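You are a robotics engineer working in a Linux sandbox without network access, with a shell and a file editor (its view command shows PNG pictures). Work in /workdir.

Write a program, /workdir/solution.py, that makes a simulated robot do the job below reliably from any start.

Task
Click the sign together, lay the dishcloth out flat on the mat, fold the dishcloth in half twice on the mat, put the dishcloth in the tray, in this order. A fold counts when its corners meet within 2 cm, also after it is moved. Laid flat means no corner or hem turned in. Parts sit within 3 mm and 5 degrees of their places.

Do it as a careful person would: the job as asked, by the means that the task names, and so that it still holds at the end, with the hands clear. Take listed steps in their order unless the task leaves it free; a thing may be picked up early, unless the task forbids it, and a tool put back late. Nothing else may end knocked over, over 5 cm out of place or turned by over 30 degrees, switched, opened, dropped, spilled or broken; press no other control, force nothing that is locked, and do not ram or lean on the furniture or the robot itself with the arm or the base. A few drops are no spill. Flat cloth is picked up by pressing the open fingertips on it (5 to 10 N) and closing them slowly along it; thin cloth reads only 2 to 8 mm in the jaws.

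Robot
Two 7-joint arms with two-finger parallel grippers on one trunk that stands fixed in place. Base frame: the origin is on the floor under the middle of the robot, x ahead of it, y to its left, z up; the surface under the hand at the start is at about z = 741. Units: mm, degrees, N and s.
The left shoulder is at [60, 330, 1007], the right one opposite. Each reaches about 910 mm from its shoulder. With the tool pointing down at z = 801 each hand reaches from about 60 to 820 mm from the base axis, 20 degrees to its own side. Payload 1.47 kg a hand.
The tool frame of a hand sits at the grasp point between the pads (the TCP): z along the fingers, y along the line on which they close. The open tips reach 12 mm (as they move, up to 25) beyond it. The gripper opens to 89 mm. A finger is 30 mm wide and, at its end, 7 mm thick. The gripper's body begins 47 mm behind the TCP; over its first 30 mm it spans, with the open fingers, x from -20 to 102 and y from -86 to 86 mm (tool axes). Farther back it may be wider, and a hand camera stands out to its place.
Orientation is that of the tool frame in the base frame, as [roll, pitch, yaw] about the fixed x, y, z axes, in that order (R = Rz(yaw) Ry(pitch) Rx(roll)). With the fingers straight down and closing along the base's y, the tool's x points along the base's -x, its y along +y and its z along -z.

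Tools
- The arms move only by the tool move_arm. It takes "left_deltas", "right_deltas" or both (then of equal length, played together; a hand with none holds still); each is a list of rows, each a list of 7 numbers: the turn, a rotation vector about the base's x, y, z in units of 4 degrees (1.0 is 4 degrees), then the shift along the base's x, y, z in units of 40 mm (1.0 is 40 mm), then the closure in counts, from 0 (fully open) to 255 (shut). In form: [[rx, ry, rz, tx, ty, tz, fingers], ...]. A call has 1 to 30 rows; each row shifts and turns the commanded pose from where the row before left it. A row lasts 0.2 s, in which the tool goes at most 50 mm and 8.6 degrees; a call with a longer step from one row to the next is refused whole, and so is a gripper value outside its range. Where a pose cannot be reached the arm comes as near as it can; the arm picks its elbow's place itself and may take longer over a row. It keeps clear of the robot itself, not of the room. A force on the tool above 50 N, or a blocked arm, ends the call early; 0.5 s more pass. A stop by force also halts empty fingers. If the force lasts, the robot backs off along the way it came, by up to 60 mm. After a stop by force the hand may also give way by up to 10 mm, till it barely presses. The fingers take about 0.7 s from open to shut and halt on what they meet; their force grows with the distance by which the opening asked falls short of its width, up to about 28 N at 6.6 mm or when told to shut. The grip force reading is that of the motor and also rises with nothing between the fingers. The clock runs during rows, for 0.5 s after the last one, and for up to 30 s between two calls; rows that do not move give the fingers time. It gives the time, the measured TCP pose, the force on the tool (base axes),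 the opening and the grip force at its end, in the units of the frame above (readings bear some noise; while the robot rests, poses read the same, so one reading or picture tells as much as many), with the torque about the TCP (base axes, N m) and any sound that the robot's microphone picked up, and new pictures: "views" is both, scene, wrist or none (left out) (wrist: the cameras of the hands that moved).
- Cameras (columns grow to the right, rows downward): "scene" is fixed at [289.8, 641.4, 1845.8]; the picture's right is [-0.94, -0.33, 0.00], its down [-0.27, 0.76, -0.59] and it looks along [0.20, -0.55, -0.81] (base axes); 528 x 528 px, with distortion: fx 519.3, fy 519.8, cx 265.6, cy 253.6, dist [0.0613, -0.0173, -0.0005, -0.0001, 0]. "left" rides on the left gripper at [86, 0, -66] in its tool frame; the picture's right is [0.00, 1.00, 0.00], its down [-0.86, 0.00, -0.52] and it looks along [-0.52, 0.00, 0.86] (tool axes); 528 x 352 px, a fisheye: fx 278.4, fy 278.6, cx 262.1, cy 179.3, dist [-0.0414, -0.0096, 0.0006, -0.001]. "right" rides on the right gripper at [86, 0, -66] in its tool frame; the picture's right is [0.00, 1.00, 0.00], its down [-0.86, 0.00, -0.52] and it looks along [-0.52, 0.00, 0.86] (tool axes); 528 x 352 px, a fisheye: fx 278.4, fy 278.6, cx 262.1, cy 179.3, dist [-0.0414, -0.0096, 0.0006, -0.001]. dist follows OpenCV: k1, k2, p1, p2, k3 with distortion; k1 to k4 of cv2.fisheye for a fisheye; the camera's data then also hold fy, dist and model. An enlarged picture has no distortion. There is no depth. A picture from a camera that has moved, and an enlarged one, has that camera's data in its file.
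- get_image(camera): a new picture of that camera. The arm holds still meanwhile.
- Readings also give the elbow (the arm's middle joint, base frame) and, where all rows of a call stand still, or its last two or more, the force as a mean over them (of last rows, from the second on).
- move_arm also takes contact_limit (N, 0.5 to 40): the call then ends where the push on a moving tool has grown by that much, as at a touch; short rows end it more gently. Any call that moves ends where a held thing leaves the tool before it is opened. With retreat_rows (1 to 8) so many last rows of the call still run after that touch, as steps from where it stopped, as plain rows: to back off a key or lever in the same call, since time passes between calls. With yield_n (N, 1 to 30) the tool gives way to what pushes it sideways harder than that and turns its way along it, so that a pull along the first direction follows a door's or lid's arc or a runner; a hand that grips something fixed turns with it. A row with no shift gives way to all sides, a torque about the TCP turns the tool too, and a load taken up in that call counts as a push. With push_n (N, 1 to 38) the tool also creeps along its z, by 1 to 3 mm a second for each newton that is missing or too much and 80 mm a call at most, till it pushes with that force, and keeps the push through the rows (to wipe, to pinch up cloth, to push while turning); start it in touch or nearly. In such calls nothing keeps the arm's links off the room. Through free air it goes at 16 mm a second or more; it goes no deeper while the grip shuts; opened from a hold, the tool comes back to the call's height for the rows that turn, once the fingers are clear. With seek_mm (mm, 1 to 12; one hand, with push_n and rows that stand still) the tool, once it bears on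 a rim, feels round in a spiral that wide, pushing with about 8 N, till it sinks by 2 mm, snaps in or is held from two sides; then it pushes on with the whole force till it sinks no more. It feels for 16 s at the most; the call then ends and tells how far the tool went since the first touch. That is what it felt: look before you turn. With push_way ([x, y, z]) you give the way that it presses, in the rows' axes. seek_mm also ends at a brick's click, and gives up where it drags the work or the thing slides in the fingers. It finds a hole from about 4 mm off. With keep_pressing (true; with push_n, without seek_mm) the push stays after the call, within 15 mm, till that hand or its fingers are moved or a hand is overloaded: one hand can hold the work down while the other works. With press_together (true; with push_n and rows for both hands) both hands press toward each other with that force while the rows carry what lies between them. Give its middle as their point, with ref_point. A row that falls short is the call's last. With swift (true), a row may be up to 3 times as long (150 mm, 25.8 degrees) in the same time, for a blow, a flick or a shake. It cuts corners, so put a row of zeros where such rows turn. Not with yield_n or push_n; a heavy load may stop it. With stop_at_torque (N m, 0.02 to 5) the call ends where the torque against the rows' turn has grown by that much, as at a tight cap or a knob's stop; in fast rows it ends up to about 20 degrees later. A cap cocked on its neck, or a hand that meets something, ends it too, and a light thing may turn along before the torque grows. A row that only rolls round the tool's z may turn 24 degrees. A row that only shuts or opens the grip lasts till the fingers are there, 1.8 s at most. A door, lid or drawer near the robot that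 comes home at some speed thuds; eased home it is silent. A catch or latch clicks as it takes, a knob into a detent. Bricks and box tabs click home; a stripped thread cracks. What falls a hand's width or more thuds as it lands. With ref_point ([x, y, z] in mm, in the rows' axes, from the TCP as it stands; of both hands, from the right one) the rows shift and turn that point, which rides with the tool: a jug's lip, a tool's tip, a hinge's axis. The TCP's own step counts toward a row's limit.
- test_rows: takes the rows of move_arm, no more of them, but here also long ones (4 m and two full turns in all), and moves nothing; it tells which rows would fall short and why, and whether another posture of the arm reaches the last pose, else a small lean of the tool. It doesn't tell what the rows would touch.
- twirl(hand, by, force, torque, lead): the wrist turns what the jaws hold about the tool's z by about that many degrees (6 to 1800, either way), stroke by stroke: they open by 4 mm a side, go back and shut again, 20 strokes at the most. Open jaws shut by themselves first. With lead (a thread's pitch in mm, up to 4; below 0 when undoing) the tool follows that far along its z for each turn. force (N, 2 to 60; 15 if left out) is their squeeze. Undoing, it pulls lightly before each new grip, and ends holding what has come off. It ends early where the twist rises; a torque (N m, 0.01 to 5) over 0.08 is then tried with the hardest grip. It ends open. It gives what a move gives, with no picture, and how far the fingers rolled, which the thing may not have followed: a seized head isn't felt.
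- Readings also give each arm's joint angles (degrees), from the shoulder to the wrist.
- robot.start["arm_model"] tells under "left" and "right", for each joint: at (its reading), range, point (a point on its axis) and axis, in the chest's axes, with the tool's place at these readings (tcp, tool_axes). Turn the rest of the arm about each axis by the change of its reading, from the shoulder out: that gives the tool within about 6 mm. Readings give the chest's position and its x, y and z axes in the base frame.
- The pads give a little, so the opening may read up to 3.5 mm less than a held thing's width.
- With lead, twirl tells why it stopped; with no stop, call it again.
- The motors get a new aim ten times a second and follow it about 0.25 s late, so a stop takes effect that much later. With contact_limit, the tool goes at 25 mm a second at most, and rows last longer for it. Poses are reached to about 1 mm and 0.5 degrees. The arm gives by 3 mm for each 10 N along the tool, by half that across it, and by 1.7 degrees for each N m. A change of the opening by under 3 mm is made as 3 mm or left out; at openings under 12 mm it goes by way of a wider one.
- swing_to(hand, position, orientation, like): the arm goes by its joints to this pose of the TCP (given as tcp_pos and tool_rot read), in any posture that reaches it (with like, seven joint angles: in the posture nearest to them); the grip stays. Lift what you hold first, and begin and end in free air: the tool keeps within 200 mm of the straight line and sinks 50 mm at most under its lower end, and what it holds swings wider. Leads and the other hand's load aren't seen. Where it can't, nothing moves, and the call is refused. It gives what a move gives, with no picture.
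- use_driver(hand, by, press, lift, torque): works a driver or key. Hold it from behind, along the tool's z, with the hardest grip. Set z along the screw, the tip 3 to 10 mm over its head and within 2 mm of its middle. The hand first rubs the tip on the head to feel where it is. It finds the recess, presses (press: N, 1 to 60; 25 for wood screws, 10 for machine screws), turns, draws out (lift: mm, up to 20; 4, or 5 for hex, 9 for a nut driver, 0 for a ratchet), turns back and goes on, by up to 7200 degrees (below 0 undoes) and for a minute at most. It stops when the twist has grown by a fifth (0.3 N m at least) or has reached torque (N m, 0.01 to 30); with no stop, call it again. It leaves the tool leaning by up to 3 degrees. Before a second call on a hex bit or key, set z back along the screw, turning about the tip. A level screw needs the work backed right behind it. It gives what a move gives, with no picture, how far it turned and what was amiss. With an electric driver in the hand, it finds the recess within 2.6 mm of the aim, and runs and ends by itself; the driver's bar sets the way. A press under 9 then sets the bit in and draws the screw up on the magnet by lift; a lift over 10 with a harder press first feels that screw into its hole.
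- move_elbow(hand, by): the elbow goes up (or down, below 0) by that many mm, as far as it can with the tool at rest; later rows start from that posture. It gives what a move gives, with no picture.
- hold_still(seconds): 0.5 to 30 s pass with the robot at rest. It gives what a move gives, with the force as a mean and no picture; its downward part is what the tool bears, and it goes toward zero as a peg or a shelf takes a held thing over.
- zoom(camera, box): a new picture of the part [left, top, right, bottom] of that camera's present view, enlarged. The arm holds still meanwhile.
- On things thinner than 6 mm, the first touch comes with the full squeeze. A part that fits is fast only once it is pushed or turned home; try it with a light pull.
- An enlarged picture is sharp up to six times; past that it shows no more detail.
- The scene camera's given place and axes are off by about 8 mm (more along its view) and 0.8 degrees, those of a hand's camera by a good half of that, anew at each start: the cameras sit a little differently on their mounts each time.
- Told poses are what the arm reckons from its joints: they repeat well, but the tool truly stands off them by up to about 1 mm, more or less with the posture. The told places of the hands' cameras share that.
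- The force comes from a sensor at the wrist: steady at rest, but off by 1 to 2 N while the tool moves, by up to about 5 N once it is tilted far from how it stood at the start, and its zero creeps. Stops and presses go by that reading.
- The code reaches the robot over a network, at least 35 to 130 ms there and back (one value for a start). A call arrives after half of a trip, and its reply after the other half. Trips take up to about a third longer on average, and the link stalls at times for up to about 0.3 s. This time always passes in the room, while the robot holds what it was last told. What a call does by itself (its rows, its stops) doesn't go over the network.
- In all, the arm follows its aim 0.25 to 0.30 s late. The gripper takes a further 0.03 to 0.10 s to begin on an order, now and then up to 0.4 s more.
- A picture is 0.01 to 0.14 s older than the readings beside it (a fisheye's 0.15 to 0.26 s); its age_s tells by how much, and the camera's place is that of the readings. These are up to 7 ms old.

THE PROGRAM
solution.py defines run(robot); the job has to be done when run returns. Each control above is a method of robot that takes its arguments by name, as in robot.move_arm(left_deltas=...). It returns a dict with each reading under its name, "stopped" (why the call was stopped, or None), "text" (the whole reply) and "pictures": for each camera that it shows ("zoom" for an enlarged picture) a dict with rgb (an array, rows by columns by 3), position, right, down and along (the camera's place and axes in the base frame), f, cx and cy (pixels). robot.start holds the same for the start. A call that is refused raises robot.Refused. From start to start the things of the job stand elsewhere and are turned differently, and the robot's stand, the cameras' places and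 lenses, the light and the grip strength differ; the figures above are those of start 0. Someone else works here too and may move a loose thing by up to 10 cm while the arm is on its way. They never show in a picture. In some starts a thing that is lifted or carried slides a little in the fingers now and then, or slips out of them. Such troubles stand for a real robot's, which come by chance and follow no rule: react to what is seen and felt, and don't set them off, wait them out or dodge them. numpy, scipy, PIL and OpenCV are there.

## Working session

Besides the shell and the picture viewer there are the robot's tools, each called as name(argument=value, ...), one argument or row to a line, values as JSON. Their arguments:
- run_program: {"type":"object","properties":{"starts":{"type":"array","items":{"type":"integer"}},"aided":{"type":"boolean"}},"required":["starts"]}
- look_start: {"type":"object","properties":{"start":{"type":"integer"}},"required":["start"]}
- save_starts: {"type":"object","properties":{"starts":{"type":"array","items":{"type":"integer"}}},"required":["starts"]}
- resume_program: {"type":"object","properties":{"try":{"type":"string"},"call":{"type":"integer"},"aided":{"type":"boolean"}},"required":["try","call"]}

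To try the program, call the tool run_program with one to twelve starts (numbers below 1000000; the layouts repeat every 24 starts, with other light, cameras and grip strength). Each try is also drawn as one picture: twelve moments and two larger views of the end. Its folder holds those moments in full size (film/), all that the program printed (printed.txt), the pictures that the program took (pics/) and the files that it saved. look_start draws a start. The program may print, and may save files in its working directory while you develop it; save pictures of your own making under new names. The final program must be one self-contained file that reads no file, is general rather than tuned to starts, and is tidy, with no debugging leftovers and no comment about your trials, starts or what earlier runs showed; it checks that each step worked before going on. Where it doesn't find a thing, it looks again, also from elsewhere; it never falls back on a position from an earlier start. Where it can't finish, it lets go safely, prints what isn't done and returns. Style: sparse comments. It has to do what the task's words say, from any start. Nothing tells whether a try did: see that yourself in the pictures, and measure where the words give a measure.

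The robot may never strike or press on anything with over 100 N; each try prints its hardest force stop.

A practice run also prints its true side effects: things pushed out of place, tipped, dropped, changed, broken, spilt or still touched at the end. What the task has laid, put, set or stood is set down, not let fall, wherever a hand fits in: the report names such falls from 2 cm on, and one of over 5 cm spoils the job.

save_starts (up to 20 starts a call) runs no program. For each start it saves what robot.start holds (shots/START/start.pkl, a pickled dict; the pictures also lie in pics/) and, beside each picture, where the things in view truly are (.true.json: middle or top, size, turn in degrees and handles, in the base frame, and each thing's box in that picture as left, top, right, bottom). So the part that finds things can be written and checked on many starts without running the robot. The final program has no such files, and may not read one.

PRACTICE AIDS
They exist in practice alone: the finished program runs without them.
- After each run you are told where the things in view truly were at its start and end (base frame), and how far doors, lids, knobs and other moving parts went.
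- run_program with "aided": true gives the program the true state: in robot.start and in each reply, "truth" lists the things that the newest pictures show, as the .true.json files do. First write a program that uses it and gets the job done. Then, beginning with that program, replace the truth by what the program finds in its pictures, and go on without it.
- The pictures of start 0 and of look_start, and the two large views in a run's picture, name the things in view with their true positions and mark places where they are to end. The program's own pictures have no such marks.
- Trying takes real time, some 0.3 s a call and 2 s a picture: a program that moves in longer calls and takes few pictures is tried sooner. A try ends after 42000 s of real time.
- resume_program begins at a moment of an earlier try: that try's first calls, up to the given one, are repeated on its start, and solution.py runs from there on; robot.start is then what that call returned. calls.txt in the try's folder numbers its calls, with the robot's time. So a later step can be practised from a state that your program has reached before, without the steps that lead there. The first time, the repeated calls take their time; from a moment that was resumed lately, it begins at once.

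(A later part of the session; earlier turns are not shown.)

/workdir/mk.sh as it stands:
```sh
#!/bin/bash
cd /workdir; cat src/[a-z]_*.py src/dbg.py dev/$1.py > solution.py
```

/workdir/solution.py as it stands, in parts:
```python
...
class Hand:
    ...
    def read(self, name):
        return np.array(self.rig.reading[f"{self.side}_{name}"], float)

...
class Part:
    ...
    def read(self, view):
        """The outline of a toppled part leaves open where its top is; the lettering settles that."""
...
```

```bash
cd /workdir && cat src/g_sign.py
```

```text
# ---------------------------------------------------------------- handling the parts

SEATS = ((Post, Foot, (32, 0, 14)), (Post, Foot, (-32, 0, 14)), (Frame, Foot, (0, 0, 74)),
         (Card, Frame, (0, 0, 17)), (Clip, Card, (0, 0, 50)))
SEARCH = ((0, 0), (0, 1), (0, -1), (1.3, 0), (-1.3, 0), (0, 2), (0, -2), (0, 3.1), (0, -3.1), (0, 4.2), (0, -4.2))


def locate(rig, kind):
    """A loose part of this kind; if one is missing the table is searched again, and from under the cloth."""
    for shift in (0, 60, -60, None):
        loose = sorted((part for part in rig.all(kind) if not part.host), key=lambda part: part.fumbled)
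        if any(part.touches_cloth for part in loose[:1]) and kind is not Card:
            uncover(rig)
        for part in loose:
            if not (part.confirmed or inspect(rig, part)):
                rig.parts.remove(part)
                rig.strayed = True
        if len(rig.all(kind)) == dict(KIT)[kind]:
            if loose[0].touches_cloth and kind is not Card and not rig.uncovered:
                return locate(rig, kind)
            return loose[0]
        if shift is None:
            raise Hopeless(f"the {kind.__name__.lower()} was not found")
        if shift == 60 or not (shift or rig.strayed):
            uncover(rig)
        rig.doubted, views = [], list(look_over(rig, shift))
        take_stock(rig, views, [kind])
        if len(rig.all(kind)) < dict(KIT)[kind] and rig.strayed:
            hunt(rig, kind, views)


def look_again(hand, part):
    """Measures a part from the place where the hand waits to take it."""
    part.confirmed, part.fumbled, hand.rig.fumbles = False, part.fumbled + 1, hand.rig.fumbles + 1
    if settle_on(hand.rig, part, [hand.eye.zoom(part.centre, 130)], 4) < max(0.3, 0.82 - 0.2 * hand.rig.fumbles):
        raise Failed(f"the {part.name} has been moved")


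def take_hold(hand, part, width, hold, back=Z):
    """Counts the part as held if the fingers have shut to its width; if not they open and draw back."""
    if not -4.5 < hand.width - width < 2.5 or hand.width < 0.3:
        hand.grip(opening_for(width))
        hand.move(hand.aim_p + back * HOVER)
        part.missed += 1
        raise Failed(f"the {part.name} was not gripped")
    R = hand.R @ hold[1].T
    part.place(hand.p - R @ hold[0], R, holder=hand)
    hand.held, hand.squeezed, hand.rig.fumbles = part, float(hand.width), 0


def pick(hand, part, grip):
    p, R = compose(part.pose, grip.take)
    hand.other.park()
    hand.grip(opening_for(grip.width))
    hand.go(p + grip.back * HOVER, R)
    look_again(hand, part)
    p, R = compose(part.pose, grip.take)
    hand.move(p + grip.back * 35, R, rest=1)
    hand.play(hand.line(p, step=5), contact_limit=5)
    if (hand.p - p) @ grip.back < 3:
        hand.grip(0)
    take_hold(hand, part, grip.width, grip.hold, grip.back)
    hand.move(hand.aim_p + grip.back * 18, step=4)
    hand.move(hand.aim_p + grip.back * (HOVER - 18), step=12)


def hand_over(card, give, take, goal, grip):
    """One hand pinches the flat card by its ends, with a corner of each fingertip, and holds it out for the other to take by its faces."""
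    giver, taker, (p, R) = give.hand, take.hand, give.track[0]
    pinched = card.R.T @ (p - card.p), card.R.T @ R
    taker.park()
    taker.grip(opening_for(grip.width))
    giver.grip(89)
    giver.go(p + lead(R) * 60, R, give.posture)
    look_again(giver, card)
    (low, R), *track = carrying(card, pinched, goal)
    giver.home_in(low + Z * 5, R)
    giver.play([(None, None, None)] * 8, push_n=8, push_way=DOWN)
    giver.play([(None, None, w) for w in (85, 81, 77, 73, 0, 0, 0, 0)], push_n=8, push_way=DOWN)
    take_hold(giver, card, 84, pinched)
    try:
        together([giver], [[(p, R, None) for p, R in track]])
        p, R = take.track[0]
        taker.go(p + lead(R) * 60, R, take.posture)
        still_held(giver)
        measure(giver.rig, card, [giver.eye.zoom(card.centre, 130)], (0.5, 1, 3), (8, 1, 1), axes=card.R)
        p, R = compose(card.pose, grip.hold)
        taker.move(p + lead(R) * 35, R)
        taker.move(p, step=6, rest=1)
        taker.grip(0)
        take_hold(taker, card, grip.width, grip.hold, -R[:, 2])
    except Failed:
        if giver.held:
            still_held(giver)
            giver.play(giver.line(at(giver.aim_p, low[2]), step=5), contact_limit=2.5)
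            let_go(giver, (at(card.p, MAT), card.R))
        raise
    giver.held = None
    giver.grip(89)
    giver.move(giver.aim_p - giver.aim_R[:, 2] * 80, step=10)
    giver.park()
    taker.play(taker.line(taker.aim_p + Z * 90, step=12))


def lose(hand, part, how):
    """Gives a part up as fallen from where it last was."""
    part.fallen, part.confirmed, hand.rig.strayed = True, False, True
    part.place(at(part.p, TABLE), turn(Z, hand.outward(part.p) + 90))
    raise Failed(f"the {part.name} {how}")


def still_held(hand):
    if hand.width < hand.squeezed - min(2, hand.squeezed / 2):
        part, hand.held = hand.held, None
        lose(hand, part, "slipped out of the fingers")


def tool_for(hand, pose):
    """The pose of the tool that brings the held part to this pose."""
    p, R = hand.held.local
    return pose[0] - pose[1] @ R.T @ p, pose[1] @ R.T


def let_go(hand, pose, host=None):
    hand.grip(opening_for(hand.squeezed))
    part, hand.held = hand.held, None
    part.place(*pose, host=host)
    top = max(piece[:, 2].max() for piece in part.pieces())
    hand.move(at(hand.aim_p, max(hand.aim_p[2] + HOVER, top + 40)), step=12)


def set_down(hand, pose):
    p, R = tool_for(hand, pose)
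    hand.go(p + Z * HOVER, R)
    still_held(hand)
    part = hand.held
    if not hand.play(hand.line(p + Z * 14, step=5), contact_limit=5):
        hand.play(hand.line(p - Z * 3, step=3), contact_limit=2.5)
    part.confirmed, part.fumbled = abs(hand.p[2] - p[2]) < 4 and type(part) is Post, 0
    let_go(hand, pose)


def watch(hand, point):
    """Brings the other camera to look at the point along this hand's closing line; returns the cameras that see it."""
    watcher = hand.other
    watcher.grip(89)
    spots = watcher.eye.vantages(point, watcher.outward(point) + np.arange(-60, 61, 20), (50, 65, 78), (270, 340), 8)
    arm = hand.body(hand.q[None], hand.width)[0]
    arm = arm[arm[:, 3] > 10]

    def drawback(spot):
        camera = spot[0] + spot[1] @ watcher.eye.place
        line = np.linspace(camera, point, 12)[:-1, None]
        gap = (norm(line - arm[:, :3]) - arm[:, 3]).min()
        return (spot[3] + 12 * (1 - abs(unit(point - camera) @ hand.R[:, 1])) + max(0, 30 - gap) / 4
                + max(0, 45 - watcher.room(spot[2][None], 89)[0]) / 4)

    for spot in sorted(spots, key=drawback)[:3]:
        try:
            watcher.go(*spot[:3])
            return [hand.eye, watcher.eye.agreeing_with(hand.eye)]
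        except Failed:
            continue
    return [hand.eye]


def find_in_fingers(hand, views):
    """Measures the held part, which may have slid or turned between the pads; returns the share of its outline that is seen."""
    part, (p, R), fits = hand.held, hand.held.pose, []
    for twist, slid in itertools.product((0, 10, -10, 22, -22, 34, -34), (0, 8, 16)):
        if fits and fits[0][0] > 0.93 or abs(twist) > 10 and max(fits, key=lambda way: way[0])[0] > 0.6:
            break
        spin = turn(hand.R[:, 1], twist)
        part.place(hand.p + spin @ (p - hand.p) - Z * slid, spin @ R, hand)
        fits.append((measure(hand.rig, part, views, (4, 0.5, 4), (0.3, 4, 0.3), axes=hand.R) + 0.08 * (not fits), part.pose))
    support, pose = max(fits, key=lambda way: way[0])
    part.place(*(pose if support > 0.45 else (p, R)), hand)
    return support


def sight_in(hand, eyes, foot, host):
    """Measures the held part and the sign with both cameras; along the sign the watching one alone compares the two."""
    rig, part = hand.rig, hand.held
    near = [eye.zoom(part.centre, 140) for eye in eyes]
    if find_in_fingers(hand, near) <= 0.45:
        raise Failed(f"the {part.name} is not seen in the fingers")
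    whole = [eye.zoom((foot.centre + host.centre) / 2, 170 + host.p[2] - TABLE) for eye in eyes]
    if settle_on(rig, foot, whole, 6) < (0.35 if foot.confirmed else 0.5):
        raise Failed("the foot has been moved")
    if host is not foot:
        measure(rig, host, [eye.zoom(host.centre, 140) for eye in eyes], (0, 0.7, 0.7), (0.7, 0.3, 0.5), (3, 2, 1, 0.6), host.R)
    if type(part) in (Card, Clip):
        for thing, views in ((part, near), (foot, whole)):
            measure(rig, thing, views[-1:], (2, 0, 0), (0, 0, 0), (3, 2, 1, 0.6), foot.R)


def has_slid(hand, eyes):
    """Measures the held part again; tells whether it has come to sit differently in the fingers."""
    part, (p, R) = hand.held, hand.held.pose
    still_held(hand)
    support = find_in_fingers(hand, [eye.zoom(part.centre, 140) for eye in eyes])
    dbg('slid?', round(support, 2), (part.p - p).round(1), turn_between(R, part.R).round(1))  #dbg
    if support > 0.7 and (abs(part.p[2] - p[2]) > 2.5 or norm(turn_between(R, part.R)) > 3):
        return True
    part.place(p, R, hand)
    return False


def feel_in(hand, eyes, pose, axes):
    """Lowers the held part at places around its seat till it enters; returns the force before that, or None if the part has slid."""
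    rig, part, clicks, zero = hand.rig, hand.held, hand.rig.clicks, hand.force
    (p, R), stops, resists = tool_for(hand, pose), [], part.resists
    if hand.play(hand.line(p + Z * (part.travel + 5), step=2.5), contact_limit=4):
        if rig.clicks > clicks:
            return zero
        if has_slid(hand, eyes):
            return None
        raise Failed(f"the {part.name} meets something above its seat")
    for along, across in SEARCH[:7 if type(part) is Card else None]:
        hand.home_in(p + axes @ (along, across, 0) + Z * (part.travel + 5), R)
        zero = hand.force
        hand.play(hand.line(hand.aim_p - Z * (part.travel + 6), step=2), contact_limit=3)
        dbg(part.name, along, across, 'left', hand.p - p, hand.force)  #dbg
        if hand.p[2] > p[2] + resists and rig.clicks == clicks:
            bear_down(hand, zero, 6, p[2])
            dbg('  pushed', hand.p - p, hand.force)  #dbg
        if hand.p[2] < p[2] + resists or rig.clicks > clicks:
            return zero
        stops.append(hand.p[2] - p[2])
        resists = part.resists + max(0, np.median(stops) - part.travel - 2) * (len(stops) > 1)
        if len(stops) % 3 == 2 and has_slid(hand, eyes):
            return None
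    raise Failed(f"the {part.name} does not go in")


def click_in(hand, foot, host, seat):
    """Fits the held part into its seat, which is given in the host's frame."""
    rig, part = hand.rig, hand.held
    p, R = tool_for(hand, compose(host.pose, seat))
    hand.other.park()
    hand.go(p + Z * HOVER, R)
    still_held(hand)
    eyes = watch(hand, (part.centre + compose(host.pose, seat)[0]) / 2)
    sight_in(hand, eyes, foot, host)
    pose, clicks = compose(host.pose, seat), rig.clicks
    p, R = tool_for(hand, pose)
    hand.move(p + Z * HOVER, R)
    for _ in range(3):
        if (zero := feel_in(hand, eyes, pose, host.R)) is not None:
            break
    else:
        raise Failed(f"the {part.name} keeps sliding in the fingers")
    home = rig.clicks > clicks or bear_down(hand, zero, part.takes, tool_for(hand, pose)[0][2] - 5)
    let_go(hand, pose, host)
    if not home:
        press_home(rig, part)


def bear_down(hand, zero, limit, lowest):
    """Pushes straight down till a click is heard or the limit is reached, then eases off; tells whether it got so far.

    Under load the arm gives outward and pitches, which would jam the part; each step takes that back.
    """
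    p, R, aim_R, clicks = hand.p, hand.R, hand.aim_R, hand.rig.clicks
    way = -Z - 0.27 * heading(hand.outward(p))
    for _ in range(20):
        sideways = at(0.3 * (hand.force - zero) + (p - hand.p) * (0.3 if hand.held else 1), 0)
        step = (hand.aim_p + min(3.5, limit / 3) * way + sideways, R @ hand.R.T @ hand.aim_R, None)
        stopped = hand.play([step, (None, None, None)])
        dbg2('     ', (hand.p - p).round(1), (hand.force - zero).round(1), stopped or '', 'snap' if 'snap' in hand.rig.reading['text'] else '')  #dbg
        home = hand.rig.clicks > clicks or (hand.force - zero)[2] > limit
        if home or stopped or hand.p[2] < lowest:
            break
    hand.play(hand.line(hand.p, aim_R, rows=4))
    return home


def press_home(rig, part):
    """Presses on the part with the shut fingertips, or their lower edge where the tool leans; tells whether it is felt to be home."""
    top, lift, ways = part.p + part.R[:, 2] * part.crown, Z * (part.height - part.crown + 30), []
    tilts = np.repeat((0, 15, 30), 4)
    tools = np.array([tool(bearing(part.R[:, 0]) + spin, tilt) for spin, tilt in zip(itertools.cycle((0, 90, 180, 270)), tilts)])
    places = top - tools[:, :, 2] * tip(0) + tools[:, :, 0] * 14 * (tilts > 0)[:, None]
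    for hand in rig.hands:
        q, strain = hand.chain.postures(places, tools)
        strain = np.maximum(strain, hand.chain.solve(places + lift, tools, q, relax=0)[1])
        cost = strain + tilts / 5 + 100 * (hand.room(q, 0, [other for other in rig.parts if other.host], alone=True) < 5)
        cost += 50 * (part.crown < part.height) * (np.abs(tools[:, :, 0] @ part.R[:, 0]) > 0.5) * (tilts > 0)
        ways.append((cost.min(), hand, places[cost.argmin()], tools[cost.argmin()]))
    _, hand, p, R = min(ways, key=lambda way: way[0])
    hand.other.park()
    hand.grip(0)
    hand.go(p + lift, R)
    hand.home_in(p + Z * 14, R)
    zero = hand.force
    hand.play(hand.line(hand.aim_p - Z * 17, step=3), contact_limit=3)
    dbg('press left', hand.p - p, hand.side, round(np.degrees(np.arccos(min(1, -R[2, 2])))))  #dbg
    home = bear_down(hand, zero, 38, p[2] - 6) and hand.p[2] < p[2] + 1.5
    dbg2('pressed', hand.p - p)  #dbg
    hand.move(p + lift)
    return home


def proudness(rig, part):
    """How far a fitted part stands above its seat; None if it is not seen there."""
    foot = rig.all(Foot)[0]
    seat, place = part.local, foot.local
    hands = sorted(rig.hands, key=lambda hand: norm(part.p - hand.chain.shoulder))
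    for hand in hands:
        spots = hand.eye.vantages(part.centre, hand.outward(part.p) + np.arange(-40, 41, 20), (50, 65), (260,), alone=True)
        for spot in sorted(spots, key=lambda spot: spot[3] + 6 * abs(spot[1][:, 0] @ foot.R[:, 0]) - 4 * spot[1][2, 2])[:1]:
            hand.other.park()
            hand.grip(89)
            hand.go(*spot[:3])
            views = [hand.eye.zoom((part.centre + foot.centre) / 2, 150 + part.p[2] - TABLE)]
            rig.parts.remove(part)
            if settle_on(rig, foot, views, 4) < 0.6:
                settle_on(rig, foot, views, 8)
            rig.parts.append(part)
            support = measure(rig, part, views, (1.5, 0.5, 5), (0.5, 1.5, 0.5), axes=part.R)
            proud, part.local, foot.local = part.local[0][2] - seat[0][2], seat, place
            dbg('check', part.name, round(support, 2), round(proud, 1))  #dbg
            if support > 0.5:
                return proud
    return None


def back_off(rig):
    """Takes both hands up and away from whatever they are close to."""
    for hand in rig.hands:
        hand.aim_p, hand.aim_R = hand.p, hand.R
        if hand.held is None and hand.opening < 20:
            hand.grip(45)
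        if hand.room(hand.q[None], hand.width, alone=True)[0] < 25:
            hand.play(hand.line(hand.p + Z * 60, step=12))


def free_spot(rig):
    spots = np.array([rig.mat[0] + (dx, dy, 0) for dx in (0, -70, 60) for dy in (-40, -130, 40)])
    return spots[np.minimum(rig.clearance(np.c_[spots, np.zeros(len(spots))][:, None], floor=False), 130).argmax()]


def make_sure(rig, part):
    """Looks at a fitted part and presses it home if it stands proud; tells whether it is seen in its seat."""
    for attempt in range(3):
        proud = proudness(rig, part)
        if proud is None or proud < 2:
            return proud is not None
        if press_home(rig, part) and attempt:
            return True
    raise Hopeless(f"the {part.name} does not go home")


def fetch(rig, part, seat):
    """Gets the part into a hand and returns the pose in which that hand can seat it, or else takes a step toward that."""
    seats, spot = [(seat[0], seat[1] @ turn(Z, spin)) for spin in part.spins], free_spot(rig)
    if way := part.missed < 2 and plan(rig, part, seats, spot):
        hand, grip, pose, final = way
        dbg('PLAN', part.name, hand.side, final)  #dbg
        pick(hand, part, grip)
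        return pose if final else set_down(hand, pose)
    if way := part.missed < 2 and type(part) is Card and part.flat and plan_hand_over(rig, part, seats, spot):
        dbg('HANDOVER', way[0].hand.side, way[0].cost, way[1].cost, fmt(way[2][0]), fmt(way[2][1][:, 2] * 100), fmt(way[0].track[0][1].T * 100))  #dbg
        hand_over(part, *way[:-1])
        return way[-1]
    part.confirmed, part.missed = False, 0
    for foot in rig.all(Foot):
        if norm(part.centre - foot.p) < 200:
            inspect(rig, foot)
    stance = way_out(rig, part, spot)
    dbg('DRAG', part.name, stance.hand.side, stance.cost, fmt(part.centre), fmt(stance.track[-1][0] - stance.track[0][0]), fmt(stance.track[0][1] * 100))  #dbg
    slide([stance], 10)
    before = part.pose
    part.place(part.p + stance.track[-1][0] - stance.track[0][0], part.R)
    if not inspect(rig, part):
        part.place(*before)
    return None


def look_on_sign(rig, part, p, R):
    """Looks for a part that has fallen at its seat; it may have dropped in or, if it is the card, stick there askew."""
    kind = type(part)
    expected = [kind(p + Z * up, R) for up in (0, part.travel / 2, part.travel)]
    askew = [R @ turn(Y, twist) for twist in (32, -32) if kind is Card]
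    rig.parts.remove(part)
    if not examine(rig, kind, expected[0].centre, expected + [kind(expected[1].centre - A[:, 2] * part.height / 2, A) for A in askew]):
        rig.parts.append(part)


def dropped_in(rig, kind, host, seat):
    """Presses home a loose part that is known to sit in its seat; tells whether there was one."""
    for part in rig.all(kind):
        if part.confirmed and not (part.host or part.holder) and part.sits_in(*compose(host.pose, seat)):
            part.place(*compose(host.pose, seat), host=host)
            felt = press_home(rig, part)
            if not (make_sure(rig, part) or felt):
                lose(rig.right, part, "is not in its place")
            return True
    return False


def mount(rig, kind, host, place):
    """Gets one part into its place on the host, picking up from wherever a failed attempt has left off."""
    foot, seat, troubles = rig.all(Foot)[0], (np.array(place, float), np.eye(3)), 0
    foot.confirmed = False
    for _ in range(18):
        hand = next((hand for hand in rig.hands if hand.held), None)
        try:
            for part in rig.all(kind):
                if part.host and norm(part.local[0] - place) < 10:
                    if make_sure(rig, part):
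                        return
                    lose(rig.right, part, "is not in its place")
                fallen, part.fallen = part.fallen, False
                if fallen and norm((part.p - compose(host.pose, seat)[0])[:2]) < 30:
                    look_on_sign(rig, part, *compose(host.pose, seat))
            if hand:
                still_held(hand)
                if not inspect(rig, foot) or troubles % (4 if kind is Card else 2) == 0:
                    put_aside(hand)
                    if not (foot.confirmed or inspect(rig, foot)):
                        raise Failed("the foot was not found")
                    continue
            else:
                part = locate(rig, kind)
                if dropped_in(rig, kind, host, seat):
                    return
                pose = fetch(rig, part, compose(host.pose, seat))
                if not pose:
                    continue
                hand, seat = part.holder, (seat[0], host.R.T @ pose[1])
            click_in(hand, foot, host, seat)
        except Failed as why:
            print(f"Trying again: {why}.")
            troubles += 1
            back_off(rig)
    raise Hopeless(f"the {kind.__name__.lower()} could not be fitted")


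def put_aside(hand):
    """Sets the held part down on the mat in the way that suits the arm best."""
    part = hand.held
    rests = part.rests(free_spot(hand.rig)) or Part.rests(part, free_spot(hand.rig))
    rests += [(p, R @ turn(Z, spin)) for p, R in rests for spin in part.spins if type(part) is Post]
    rests, lifts = zip(*[((p + Z * lift, R), lift) for p, R in rests for lift in (0, 5, 10)])
    hold = (-part.local[1].T @ part.local[0], part.local[1].T)
    hand.held = None
    cost = effort(hand, [Grip(hold, hold, hand.squeezed, True, 0)], rests, part)[0] + np.multiply(lifts, 5)
    hand.held = part
    if not np.isfinite(cost.min()):
        raise Failed(f"the {part.name} cannot be set down")
    hand.other.park()
    set_down(hand, rests[cost.argmin()])


def build_sign(rig):
    for kind, host, place in SEATS:
        mount(rig, kind, next(part for part in rig.all(host) if host is Foot or part.host), place)
```

```bash
cd /workdir && rm -rf tmp/src_158 && cp -r src tmp/src_158 && ./mk.sh e70 && python3 -c "import ast;ast.parse(open('solution.py').read())" && cat dev/e70.py
```

```text
(no output)
```

run_program(
  starts=[146,168,170,172,173,174,175,176,177,178,179,180],
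  aided=true,
)

```text
start 146: the program ran to its end; ended at 1021 s after 666 calls; force stops 0; side effects: none; picture: runs/158_start146/film.png
truly, at the start (base frame, mm): card frame middle [746.0, -218.0, 768.0], turned 42.0 degrees; offer card middle [724.0, 163.0, 778.0], turned -62.0 degrees; header clip middle [749.0, 254.0, 755.0], turned -138.0 degrees; sign post middle [667.0, -189.0, 749.0], turned -68.0 degrees; dishcloth middle [449.0, 237.0, 739.0], its own corners [[273.0, 397.0, 711.0], [276.0, 119.0, 690.0], [634.0, 90.0, 742.0], [655.0, 361.0, 741.0]], 95% lying open; mat top [490.0, -100.0, 741.0], turned -90.0 degrees; show tray top [610.0, -449.0, 744.0], turned -94.0 degrees; tray middle [610.0, -449.0, 771.0], turned -94.0 degrees
truly, at the end (base frame, mm): card frame middle [715.0, 0.0, 842.0], turned 90.0 degrees; offer card middle [715.0, 0.0, 860.0], turned -90.0 degrees; header clip middle [714.0, 1.0, 895.0], turned 90.0 degrees; sign post middle [715.0, -32.0, 790.0], turned -7.0 degrees; sign post middle [715.0, 32.0, 790.0], turned -90.0 degrees; dishcloth middle [541.0, -434.0, 751.0], its own corners [[589.0, -339.0, 764.0], [584.0, -334.0, 764.0], [595.0, -335.0, 764.0], [598.0, -338.0, 758.0]], 26% lying open; mat top [490.0, -100.0, 741.0], turned -90.0 degrees; show tray top [610.0, -449.0, 744.0], turned -94.0 degrees; tray middle [610.0, -449.0, 772.0], turned -94.0 degrees
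Done.

start 168: the program ran to its end; ended at 924 s after 584 calls; force stops 0; side effects: none; picture: runs/158_start168/film.png
truly, at the start (base frame, mm): card frame middle [678.0, -317.0, 769.0], turned -164.0 degrees; offer card middle [693.0, 149.0, 778.0], turned -87.0 degrees; header clip middle [689.0, 272.0, 755.0], turned 82.0 degrees; sign post middle [685.0, -209.0, 749.0], turned 176.0 degrees; sign post middle [670.0, -111.0, 749.0], turned 98.0 degrees; dishcloth middle [458.0, 253.0, 739.0], its own corners [[316.0, 462.0, 741.0], [273.0, 199.0, 674.0], [592.0, 52.0, 742.0], [691.0, 315.0, 741.0]], 100% lying open; mat top [490.0, -100.0, 741.0], turned -90.0 degrees; show tray top [545.0, -543.0, 744.0], turned -80.0 degrees; sign foot middle [715.0, 0.0, 752.0], turned -90.0 degrees; tray middle [545.0, -543.0, 771.0], turned -80.0 degrees; leaflet middle [909.0, 17.0, 873.0], turned -90.0 degrees
truly, at the end (base frame, mm): card frame middle [715.0, 0.0, 842.0], turned -90.0 degrees; offer card middle [715.0, 1.0, 860.0], turned -90.0 degrees; header clip middle [714.0, 1.0, 895.0], turned 89.0 degrees; sign post middle [715.0, -32.0, 790.0], turned -144.0 degrees; sign post middle [715.0, 32.0, 790.0], turned -156.0 degrees; dishcloth middle [568.0, -528.0, 751.0], its own corners [[617.0, -431.0, 765.0], [611.0, -424.0, 758.0], [612.0, -423.0, 757.0], [615.0, -426.0, 752.0]], 26% lying open; mat top [490.0, -100.0, 741.0], turned -90.0 degrees; show tray top [545.0, -543.0, 744.0], turned -80.0 degrees; tray middle [545.0, -543.0, 771.0], turned -80.0 degrees
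Trying again: the right hand did not arrive: stopped in row 5 (right hand): the held thing left the tool; the commanded pose is now the measured one.
Trying again: the post slipped out of the fingers.
Done.

start 170: the program ran to its end; ended at 955 s after 602 calls; force stops 0; side effects: none; picture: runs/158_start170/film.png
truly, at the start (base frame, mm): card frame middle [746.0, -218.0, 768.0], turned 42.0 degrees; offer card middle [724.0, 163.0, 778.0], turned -62.0 degrees; header clip middle [749.0, 254.0, 755.0], turned -138.0 degrees; sign post middle [621.0, 190.0, 749.0], turned 124.0 degrees; sign post middle [667.0, -189.0, 749.0], turned -68.0 degrees; dishcloth middle [449.0, 237.0, 739.0], its own corners [[273.0, 397.0, 711.0], [276.0, 119.0, 690.0], [634.0, 90.0, 742.0], [655.0, 361.0, 741.0]], 95% lying open; mat top [490.0, -100.0, 741.0], turned -90.0 degrees; show tray top [610.0, -449.0, 744.0], turned -94.0 degrees; card block middle [723.0, 162.0, 750.0], turned -62.0 degrees; sign foot middle [715.0, 0.0, 752.0], turned -90.0 degrees
truly, at the end (base frame, mm): card frame middle [715.0, 0.0, 842.0], turned 90.0 degrees; offer card middle [714.0, 0.0, 860.0], turned -90.0 degrees; header clip middle [713.0, 1.0, 895.0], turned 90.0 degrees; sign post middle [715.0, -32.0, 790.0], turned -22.0 degrees; sign post middle [715.0, 32.0, 790.0], turned -92.0 degrees; dishcloth middle [535.0, -437.0, 750.0], its own corners [[600.0, -344.0, 758.0], [587.0, -339.0, 759.0], [596.0, -337.0, 759.0], [597.0, -341.0, 752.0]], 26% lying open; mat top [490.0, -100.0, 741.0], turned -90.0 degrees; show tray top [610.0, -449.0, 744.0], turned -94.0 degrees; tray middle [610.0, -449.0, 771.0], turned -94.0 degrees
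Done.

start 172: the program ran to its end; ended at 982 s after 607 calls; force stops 0; side effects: none; picture: runs/158_start172/film.png
truly, at the start (base frame, mm): card frame middle [619.0, -209.0, 769.0], turned 18.0 degrees; offer card middle [644.0, 78.0, 778.0], turned -92.0 degrees; header clip middle [706.0, 148.0, 755.0], turned 96.0 degrees; sign post middle [659.0, -328.0, 749.0], turned 115.0 degrees; sign post middle [742.0, -320.0, 749.0], turned -153.0 degrees; dishcloth middle [402.0, 270.0, 739.0], its own corners [[249.0, 472.0, 741.0], [223.0, 204.0, 671.0], [547.0, 77.0, 742.0], [631.0, 345.0, 741.0]], 100% lying open; mat top [440.0, -150.0, 741.0], turned -90.0 degrees; show tray top [490.0, -585.0, 744.0], turned -92.0 degrees; card block middle [642.0, 78.0, 750.0], turned -92.0 degrees; tray middle [490.0, -585.0, 771.0], turned -92.0 degrees; sign foot middle [665.0, -50.0, 752.0], turned -90.0 degrees; leaflet middle [859.0, 28.0, 873.0], turned -92.0 degrees
truly, at the end (base frame, mm): card frame middle [665.0, -50.0, 842.0], turned 91.0 degrees; offer card middle [664.0, -50.0, 860.0], turned -89.0 degrees; header clip middle [664.0, -51.0, 895.0], turned 91.0 degrees; sign post middle [665.0, -18.0, 790.0], turned -169.0 degrees; sign post middle [665.0, -82.0, 790.0], turned 116.0 degrees; dishcloth middle [431.0, -572.0, 750.0], its own corners [[492.0, -479.0, 760.0], [491.0, -478.0, 758.0], [495.0, -475.0, 758.0], [497.0, -477.0, 754.0]], 26% lying open; mat top [440.0, -150.0, 741.0], turned -90.0 degrees; show tray top [490.0, -585.0, 744.0], turned -92.0 degrees; tray middle [490.0, -585.0, 772.0], turned -92.0 degrees
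Trying again: the right arm was stopped: stopped (right hand): the held thing left the tool; the commanded pose is now the measured one.
Trying again: the post slipped out of the fingers.
Trying again: the left arm was stopped: stopped (left hand): the held thing left the tool; the commanded pose is now the measured one.
Trying again: the clip slipped out of the fingers.
Done.

start 173: the program ran to its end; ended at 875 s after 524 calls; force stops 0; side effects: none; picture: runs/158_start173/film.png
truly, at the start (base frame, mm): card frame middle [683.0, -55.0, 768.0], turned -178.0 degrees; offer card middle [697.0, 162.0, 778.0], turned -103.0 degrees; header clip middle [634.0, 251.0, 755.0], turned 95.0 degrees; sign post middle [738.0, -223.0, 749.0], turned 125.0 degrees; sign post middle [677.0, -165.0, 749.0], turned -86.0 degrees; dishcloth middle [400.0, 307.0, 739.0], its own corners [[221.0, 406.0, 675.0], [227.0, 132.0, 738.0], [622.0, 213.0, 741.0], [560.0, 488.0, 741.0]], 100% lying open; mat top [440.0, -50.0, 741.0], turned -90.0 degrees; show tray top [524.0, -487.0, 744.0], turned -81.0 degrees; tray middle [524.0, -487.0, 771.0], turned -81.0 degrees; card block middle [696.0, 162.0, 750.0], turned -103.0 degrees; sign foot middle [665.0, 50.0, 752.0], turned -90.0 degrees
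truly, at the end (base frame, mm): card frame middle [664.0, 49.0, 842.0], turned -90.0 degrees; offer card middle [664.0, 50.0, 860.0], turned 90.0 degrees; header clip middle [663.0, 49.0, 895.0], turned 90.0 degrees; sign post middle [664.0, 18.0, 790.0], turned -170.0 degrees; sign post middle [664.0, 82.0, 790.0], turned -149.0 degrees; dishcloth middle [524.0, -476.0, 750.0], its own corners [[573.0, -374.0, 761.0], [567.0, -372.0, 758.0], [569.0, -370.0, 757.0], [571.0, -372.0, 754.0]], 27% lying open; mat top [440.0, -50.0, 741.0], turned -90.0 degrees; show tray top [524.0, -487.0, 744.0], turned -81.0 degrees; tray middle [524.0, -487.0, 771.0], turned -81.0 degrees
Done.

start 174: the program ran to its end; ended at 906 s after 562 calls; force stops 0; side effects: none; picture: runs/158_start174/film.png
truly, at the start (base frame, mm): card frame middle [730.0, -184.0, 768.0], turned 11.0 degrees; offer card middle [705.0, 273.0, 778.0], turned -88.0 degrees; header clip middle [632.0, 271.0, 755.0], turned 58.0 degrees; sign post middle [732.0, 163.0, 749.0], turned -108.0 degrees; sign post middle [698.0, 32.0, 749.0], turned -12.0 degrees; dishcloth middle [421.0, 375.0, 740.0], its own corners [[241.0, 553.0, 741.0], [213.0, 275.0, 709.0], [593.0, 205.0, 742.0], [638.0, 483.0, 741.0]], 100% lying open; mat top [440.0, 50.0, 741.0], turned -90.0 degrees; show tray top [475.0, -394.0, 744.0], turned -90.0 degrees; tray middle [475.0, -394.0, 771.0], turned -90.0 degrees; card block middle [703.0, 273.0, 750.0], turned -88.0 degrees; sign foot middle [665.0, 150.0, 752.0], turned -90.0 degrees
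truly, at the end (base frame, mm): card frame middle [665.0, 147.0, 842.0], turned 90.0 degrees; offer card middle [665.0, 148.0, 860.0], turned -90.0 degrees; header clip middle [664.0, 148.0, 895.0], turned -90.0 degrees; sign post middle [665.0, 115.0, 790.0], turned 157.0 degrees; sign post middle [665.0, 179.0, 790.0], turned -173.0 degrees; dishcloth middle [448.0, -383.0, 750.0], its own corners [[511.0, -290.0, 761.0], [508.0, -287.0, 759.0], [509.0, -283.0, 759.0], [510.0, -287.0, 751.0]], 27% lying open; mat top [440.0, 50.0, 741.0], turned -90.0 degrees; show tray top [475.0, -394.0, 744.0], turned -90.0 degrees; tray middle [475.0, -394.0, 771.0], turned -90.0 degrees
Done.

start 175: the program ran to its end; ended at 1045 s after 626 calls; force stops 1, the hardest at 63 N; side effects: none; picture: runs/158_start175/film.png
truly, at the start (base frame, mm): card frame middle [712.0, -244.0, 768.0], turned 175.0 degrees; offer card middle [581.0, 219.0, 778.0], turned -60.0 degrees; header clip middle [592.0, 334.0, 755.0], turned -137.0 degrees; sign post middle [651.0, -147.0, 749.0], turned -98.0 degrees; sign post middle [597.0, -94.0, 749.0], turned 95.0 degrees; dishcloth middle [361.0, 337.0, 739.0], its own corners [[212.0, 542.0, 741.0], [173.0, 276.0, 679.0], [502.0, 141.0, 742.0], [592.0, 407.0, 741.0]], 100% lying open; mat top [390.0, -50.0, 741.0], turned -90.0 degrees; show tray top [499.0, -434.0, 744.0], turned -95.0 degrees; card block middle [579.0, 218.0, 750.0], turned -60.0 degrees; tray middle [499.0, -434.0, 771.0], turned -95.0 degrees; sign foot middle [615.0, 50.0, 752.0], turned -90.0 degrees; leaflet middle [812.0, 90.0, 873.0], turned -90.0 degrees
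truly, at the end (base frame, mm): card frame middle [615.0, 49.0, 842.0], turned -90.0 degrees; offer card middle [616.0, 49.0, 860.0], turned -90.0 degrees; header clip middle [616.0, 49.0, 895.0], turned 90.0 degrees; sign post middle [615.0, 17.0, 790.0], turned 150.0 degrees; sign post middle [615.0, 81.0, 790.0], turned -145.0 degrees; dishcloth middle [362.0, -97.0, 750.0], its own corners [[514.0, 32.0, 742.0], [309.0, 8.0, 742.0], [220.0, -44.0, 742.0], [336.0, -295.0, 741.0]], 58% lying open; mat top [390.0, -50.0, 741.0], turned -90.0 degrees; show tray top [499.0, -434.0, 744.0], turned -95.0 degrees; tray middle [499.0, -434.0, 771.0], turned -95.0 degrees
Trying again: the right arm was stopped: stopped (right hand): the held thing left the tool; the commanded pose is now the measured one.
Trying again: the post slipped out of the fingers.
Trying again: the right arm was stopped: stopped (right hand): the held thing left the tool; the commanded pose is now the measured one.
Trying again: the frame slipped out of the fingers.
Trying again: swing_to was refused: it found no way there; nothing moved.
Trying again: swing_to was refused: it found no way there; nothing moved.
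Trying again: stopped in row 14 (left hand): the force on the tool passed its limit at 63 N (the readings are from after the stop); the commanded pose is now the measured one.
Stopped: it failed three times.
Not done: laying the cloth out; folding the cloth; putting the cloth in the tray.

start 176: the program ran to its end; ended at 1011 s after 610 calls; force stops 0; side effects: none; picture: runs/158_start176/film.png
truly, at the start (base frame, mm): card frame middle [684.0, -127.0, 768.0], turned -114.0 degrees; offer card middle [679.0, 257.0, 778.0], turned -88.0 degrees; header clip middle [702.0, 403.0, 755.0], turned 6.0 degrees; sign post middle [610.0, 261.0, 749.0], turned -27.0 degrees; sign post middle [803.0, -183.0, 749.0], turned 130.0 degrees; dishcloth middle [409.0, 314.0, 740.0], its own corners [[273.0, 526.0, 741.0], [222.0, 265.0, 677.0], [545.0, 121.0, 742.0], [633.0, 347.0, 741.0]], 97% lying open; mat top [440.0, 0.0, 741.0], turned -90.0 degrees; show tray top [522.0, -421.0, 744.0], turned -87.0 degrees; tray middle [522.0, -421.0, 771.0], turned -87.0 degrees; stock carton middle [870.0, -520.0, 795.0], turned -90.0 degrees; card block middle [677.0, 256.0, 750.0], turned -88.0 degrees
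truly, at the end (base frame, mm): card frame middle [665.0, 100.0, 842.0], turned -90.0 degrees; offer card middle [666.0, 101.0, 860.0], turned -90.0 degrees; header clip middle [667.0, 100.0, 895.0], turned -90.0 degrees; sign post middle [665.0, 68.0, 790.0], turned 158.0 degrees; sign post middle [665.0, 132.0, 790.0], turned -127.0 degrees; dishcloth middle [465.0, -411.0, 750.0], its own corners [[529.0, -316.0, 762.0], [523.0, -313.0, 757.0], [525.0, -311.0, 756.0], [527.0, -314.0, 750.0]], 26% lying open; mat top [440.0, 0.0, 741.0], turned -90.0 degrees; show tray top [522.0, -421.0, 744.0], turned -87.0 degrees; tray middle [522.0, -421.0, 771.0], turned -87.0 degrees
Done.

start 177: the program ran to its end; ended at 851 s after 546 calls; force stops 0; side effects: none; picture: runs/158_start177/film.png
truly, at the start (base frame, mm): card frame middle [617.0, -348.0, 769.0], turned 26.0 degrees; offer card middle [626.0, 85.0, 778.0], turned -78.0 degrees; header clip middle [719.0, 137.0, 755.0], turned -104.0 degrees; sign post middle [661.0, -264.0, 749.0], turned -124.0 degrees; sign post middle [740.0, -372.0, 749.0], turned -28.0 degrees; dishcloth middle [470.0, 277.0, 741.0], its own corners [[259.0, 416.0, 741.0], [270.0, 134.0, 741.0], [672.0, 145.0, 741.0], [661.0, 426.0, 741.0]], 100% lying open; mat top [440.0, -150.0, 741.0], turned -90.0 degrees; show tray top [560.0, -562.0, 744.0], turned -90.0 degrees; tray middle [560.0, -562.0, 771.0], turned -90.0 degrees; sign foot middle [665.0, -50.0, 752.0], turned -90.0 degrees
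truly, at the end (base frame, mm): card frame middle [663.0, -51.0, 842.0], turned 91.0 degrees; offer card middle [663.0, -50.0, 860.0], turned -89.0 degrees; header clip middle [664.0, -50.0, 895.0], turned 91.0 degrees; sign post middle [663.0, -18.0, 790.0], turned -77.0 degrees; sign post middle [664.0, -82.0, 790.0], turned -178.0 degrees; dishcloth middle [483.0, -553.0, 751.0], its own corners [[543.0, -459.0, 759.0], [535.0, -455.0, 759.0], [539.0, -451.0, 760.0], [541.0, -454.0, 754.0]], 26% lying open; mat top [440.0, -150.0, 741.0], turned -90.0 degrees; show tray top [560.0, -562.0, 744.0], turned -90.0 degrees; tray middle [560.0, -562.0, 771.0], turned -90.0 degrees
Done.

start 178: the program ran to its end; ended at 835 s after 540 calls; force stops 0; side effects: none; picture: runs/158_start178/film.png
truly, at the start (base frame, mm): card frame middle [700.0, -240.0, 768.0], turned -79.0 degrees; offer card middle [743.0, 162.0, 778.0], turned -100.0 degrees; header clip middle [721.0, 269.0, 755.0], turned -3.0 degrees; sign post middle [676.0, -98.0, 750.0], turned -20.0 degrees; sign post middle [767.0, -70.0, 749.0], turned 109.0 degrees; dishcloth middle [461.0, 312.0, 740.0], its own corners [[267.0, 431.0, 698.0], [274.0, 153.0, 736.0], [673.0, 198.0, 741.0], [637.0, 477.0, 741.0]], 100% lying open; mat top [490.0, -50.0, 741.0], turned -90.0 degrees; show tray top [592.0, -472.0, 744.0], turned -91.0 degrees; card block middle [741.0, 163.0, 750.0], turned -100.0 degrees; sign foot middle [715.0, 50.0, 752.0], turned -90.0 degrees; tray middle [592.0, -472.0, 771.0], turned -91.0 degrees
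truly, at the end (base frame, mm): card frame middle [715.0, 50.0, 842.0], turned 90.0 degrees; offer card middle [715.0, 51.0, 860.0], turned -90.0 degrees; header clip middle [715.0, 50.0, 895.0], turned -90.0 degrees; sign post middle [715.0, 82.0, 790.0], turned -161.0 degrees; sign post middle [715.0, 18.0, 790.0], turned -136.0 degrees; dishcloth middle [518.0, -465.0, 752.0], its own corners [[589.0, -375.0, 752.0], [587.0, -379.0, 749.0], [583.0, -367.0, 747.0], [583.0, -374.0, 745.0]], 26% lying open; mat top [490.0, -50.0, 741.0], turned -90.0 degrees; show tray top [592.0, -472.0, 744.0], turned -91.0 degrees; tray middle [592.0, -472.0, 772.0], turned -91.0 degrees
Done.

start 179: the program ran to its end; ended at 873 s after 520 calls; force stops 0; side effects: none; picture: runs/158_start179/film.png
truly, at the start (base frame, mm): card frame middle [715.0, -44.0, 768.0], turned 104.0 degrees; offer card middle [625.0, 317.0, 778.0], turned -119.0 degrees; header clip middle [758.0, 407.0, 755.0], turned -20.0 degrees; sign post middle [694.0, -169.0, 749.0], turned -71.0 degrees; sign post middle [615.0, 53.0, 750.0], turned -17.0 degrees; dishcloth middle [400.0, 460.0, 739.0], its own corners [[233.0, 651.0, 740.0], [225.0, 379.0, 673.0], [556.0, 276.0, 742.0], [623.0, 549.0, 741.0]], 99% lying open; mat top [440.0, 50.0, 741.0], turned -90.0 degrees; show tray top [565.0, -367.0, 744.0], turned -94.0 degrees; tray middle [565.0, -367.0, 771.0], turned -94.0 degrees; sign foot middle [665.0, 150.0, 752.0], turned -90.0 degrees; leaflet middle [859.0, 150.0, 873.0], turned -90.0 degrees
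truly, at the end (base frame, mm): card frame middle [665.0, 149.0, 842.0], turned 90.0 degrees; offer card middle [665.0, 149.0, 860.0], turned 90.0 degrees; header clip middle [666.0, 150.0, 895.0], turned -90.0 degrees; sign post middle [665.0, 118.0, 790.0], turned -150.0 degrees; sign post middle [665.0, 182.0, 790.0], turned -131.0 degrees; dishcloth middle [494.0, -346.0, 750.0], its own corners [[575.0, -258.0, 757.0], [565.0, -253.0, 767.0], [556.0, -260.0, 750.0], [558.0, -267.0, 745.0]], 25% lying open; mat top [440.0, 50.0, 741.0], turned -90.0 degrees; show tray top [565.0, -367.0, 744.0], turned -94.0 degrees; tray middle [565.0, -367.0, 771.0], turned -94.0 degrees
Trying again: the layers of the cloth were not taken evenly.
Done.

start 180: the program ran to its end; ended at 1124 s after 707 calls; force stops 0; side effects: none; picture: runs/158_start180/film.png
truly, at the start (base frame, mm): card frame middle [670.0, -179.0, 768.0], turned 164.0 degrees; offer card middle [667.0, 197.0, 778.0], turned -78.0 degrees; header clip middle [578.0, 326.0, 755.0], turned 92.0 degrees; sign post middle [657.0, -271.0, 749.0], turned -3.0 degrees; sign post middle [686.0, -101.0, 749.0], turned -130.0 degrees; dishcloth middle [389.0, 295.0, 738.0], its own corners [[229.0, 465.0, 707.0], [228.0, 188.0, 672.0], [565.0, 133.0, 742.0], [595.0, 389.0, 745.0]], 91% lying open; mat top [440.0, -50.0, 741.0], turned -90.0 degrees; show tray top [509.0, -455.0, 744.0], turned -94.0 degrees; card block middle [665.0, 196.0, 750.0], turned -78.0 degrees; sign foot middle [665.0, 50.0, 752.0], turned -90.0 degrees; tray middle [509.0, -455.0, 771.0], turned -94.0 degrees; leaflet middle [857.0, 59.0, 873.0], turned -91.0 degrees
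truly, at the end (base frame, mm): card frame middle [664.0, 49.0, 842.0], turned -89.0 degrees; offer card middle [664.0, 49.0, 860.0], turned -89.0 degrees; header clip middle [664.0, 49.0, 895.0], turned -90.0 degrees; sign post middle [665.0, 18.0, 790.0], turned -141.0 degrees; sign post middle [665.0, 82.0, 790.0], turned -151.0 degrees; dishcloth middle [435.0, -438.0, 752.0], its own corners [[504.0, -348.0, 760.0], [497.0, -344.0, 761.0], [500.0, -343.0, 760.0], [500.0, -346.0, 754.0]], 26% lying open; mat top [440.0, -50.0, 741.0], turned -90.0 degrees; show tray top [509.0, -455.0, 744.0], turned -94.0 degrees; tray middle [509.0, -455.0, 771.0], turned -94.0 degrees
Trying again: the left arm was stopped: stopped (left hand): the held thing left the tool; the commanded pose is now the measured one.
Trying again: the clip slipped out of the fingers.
Done.
```

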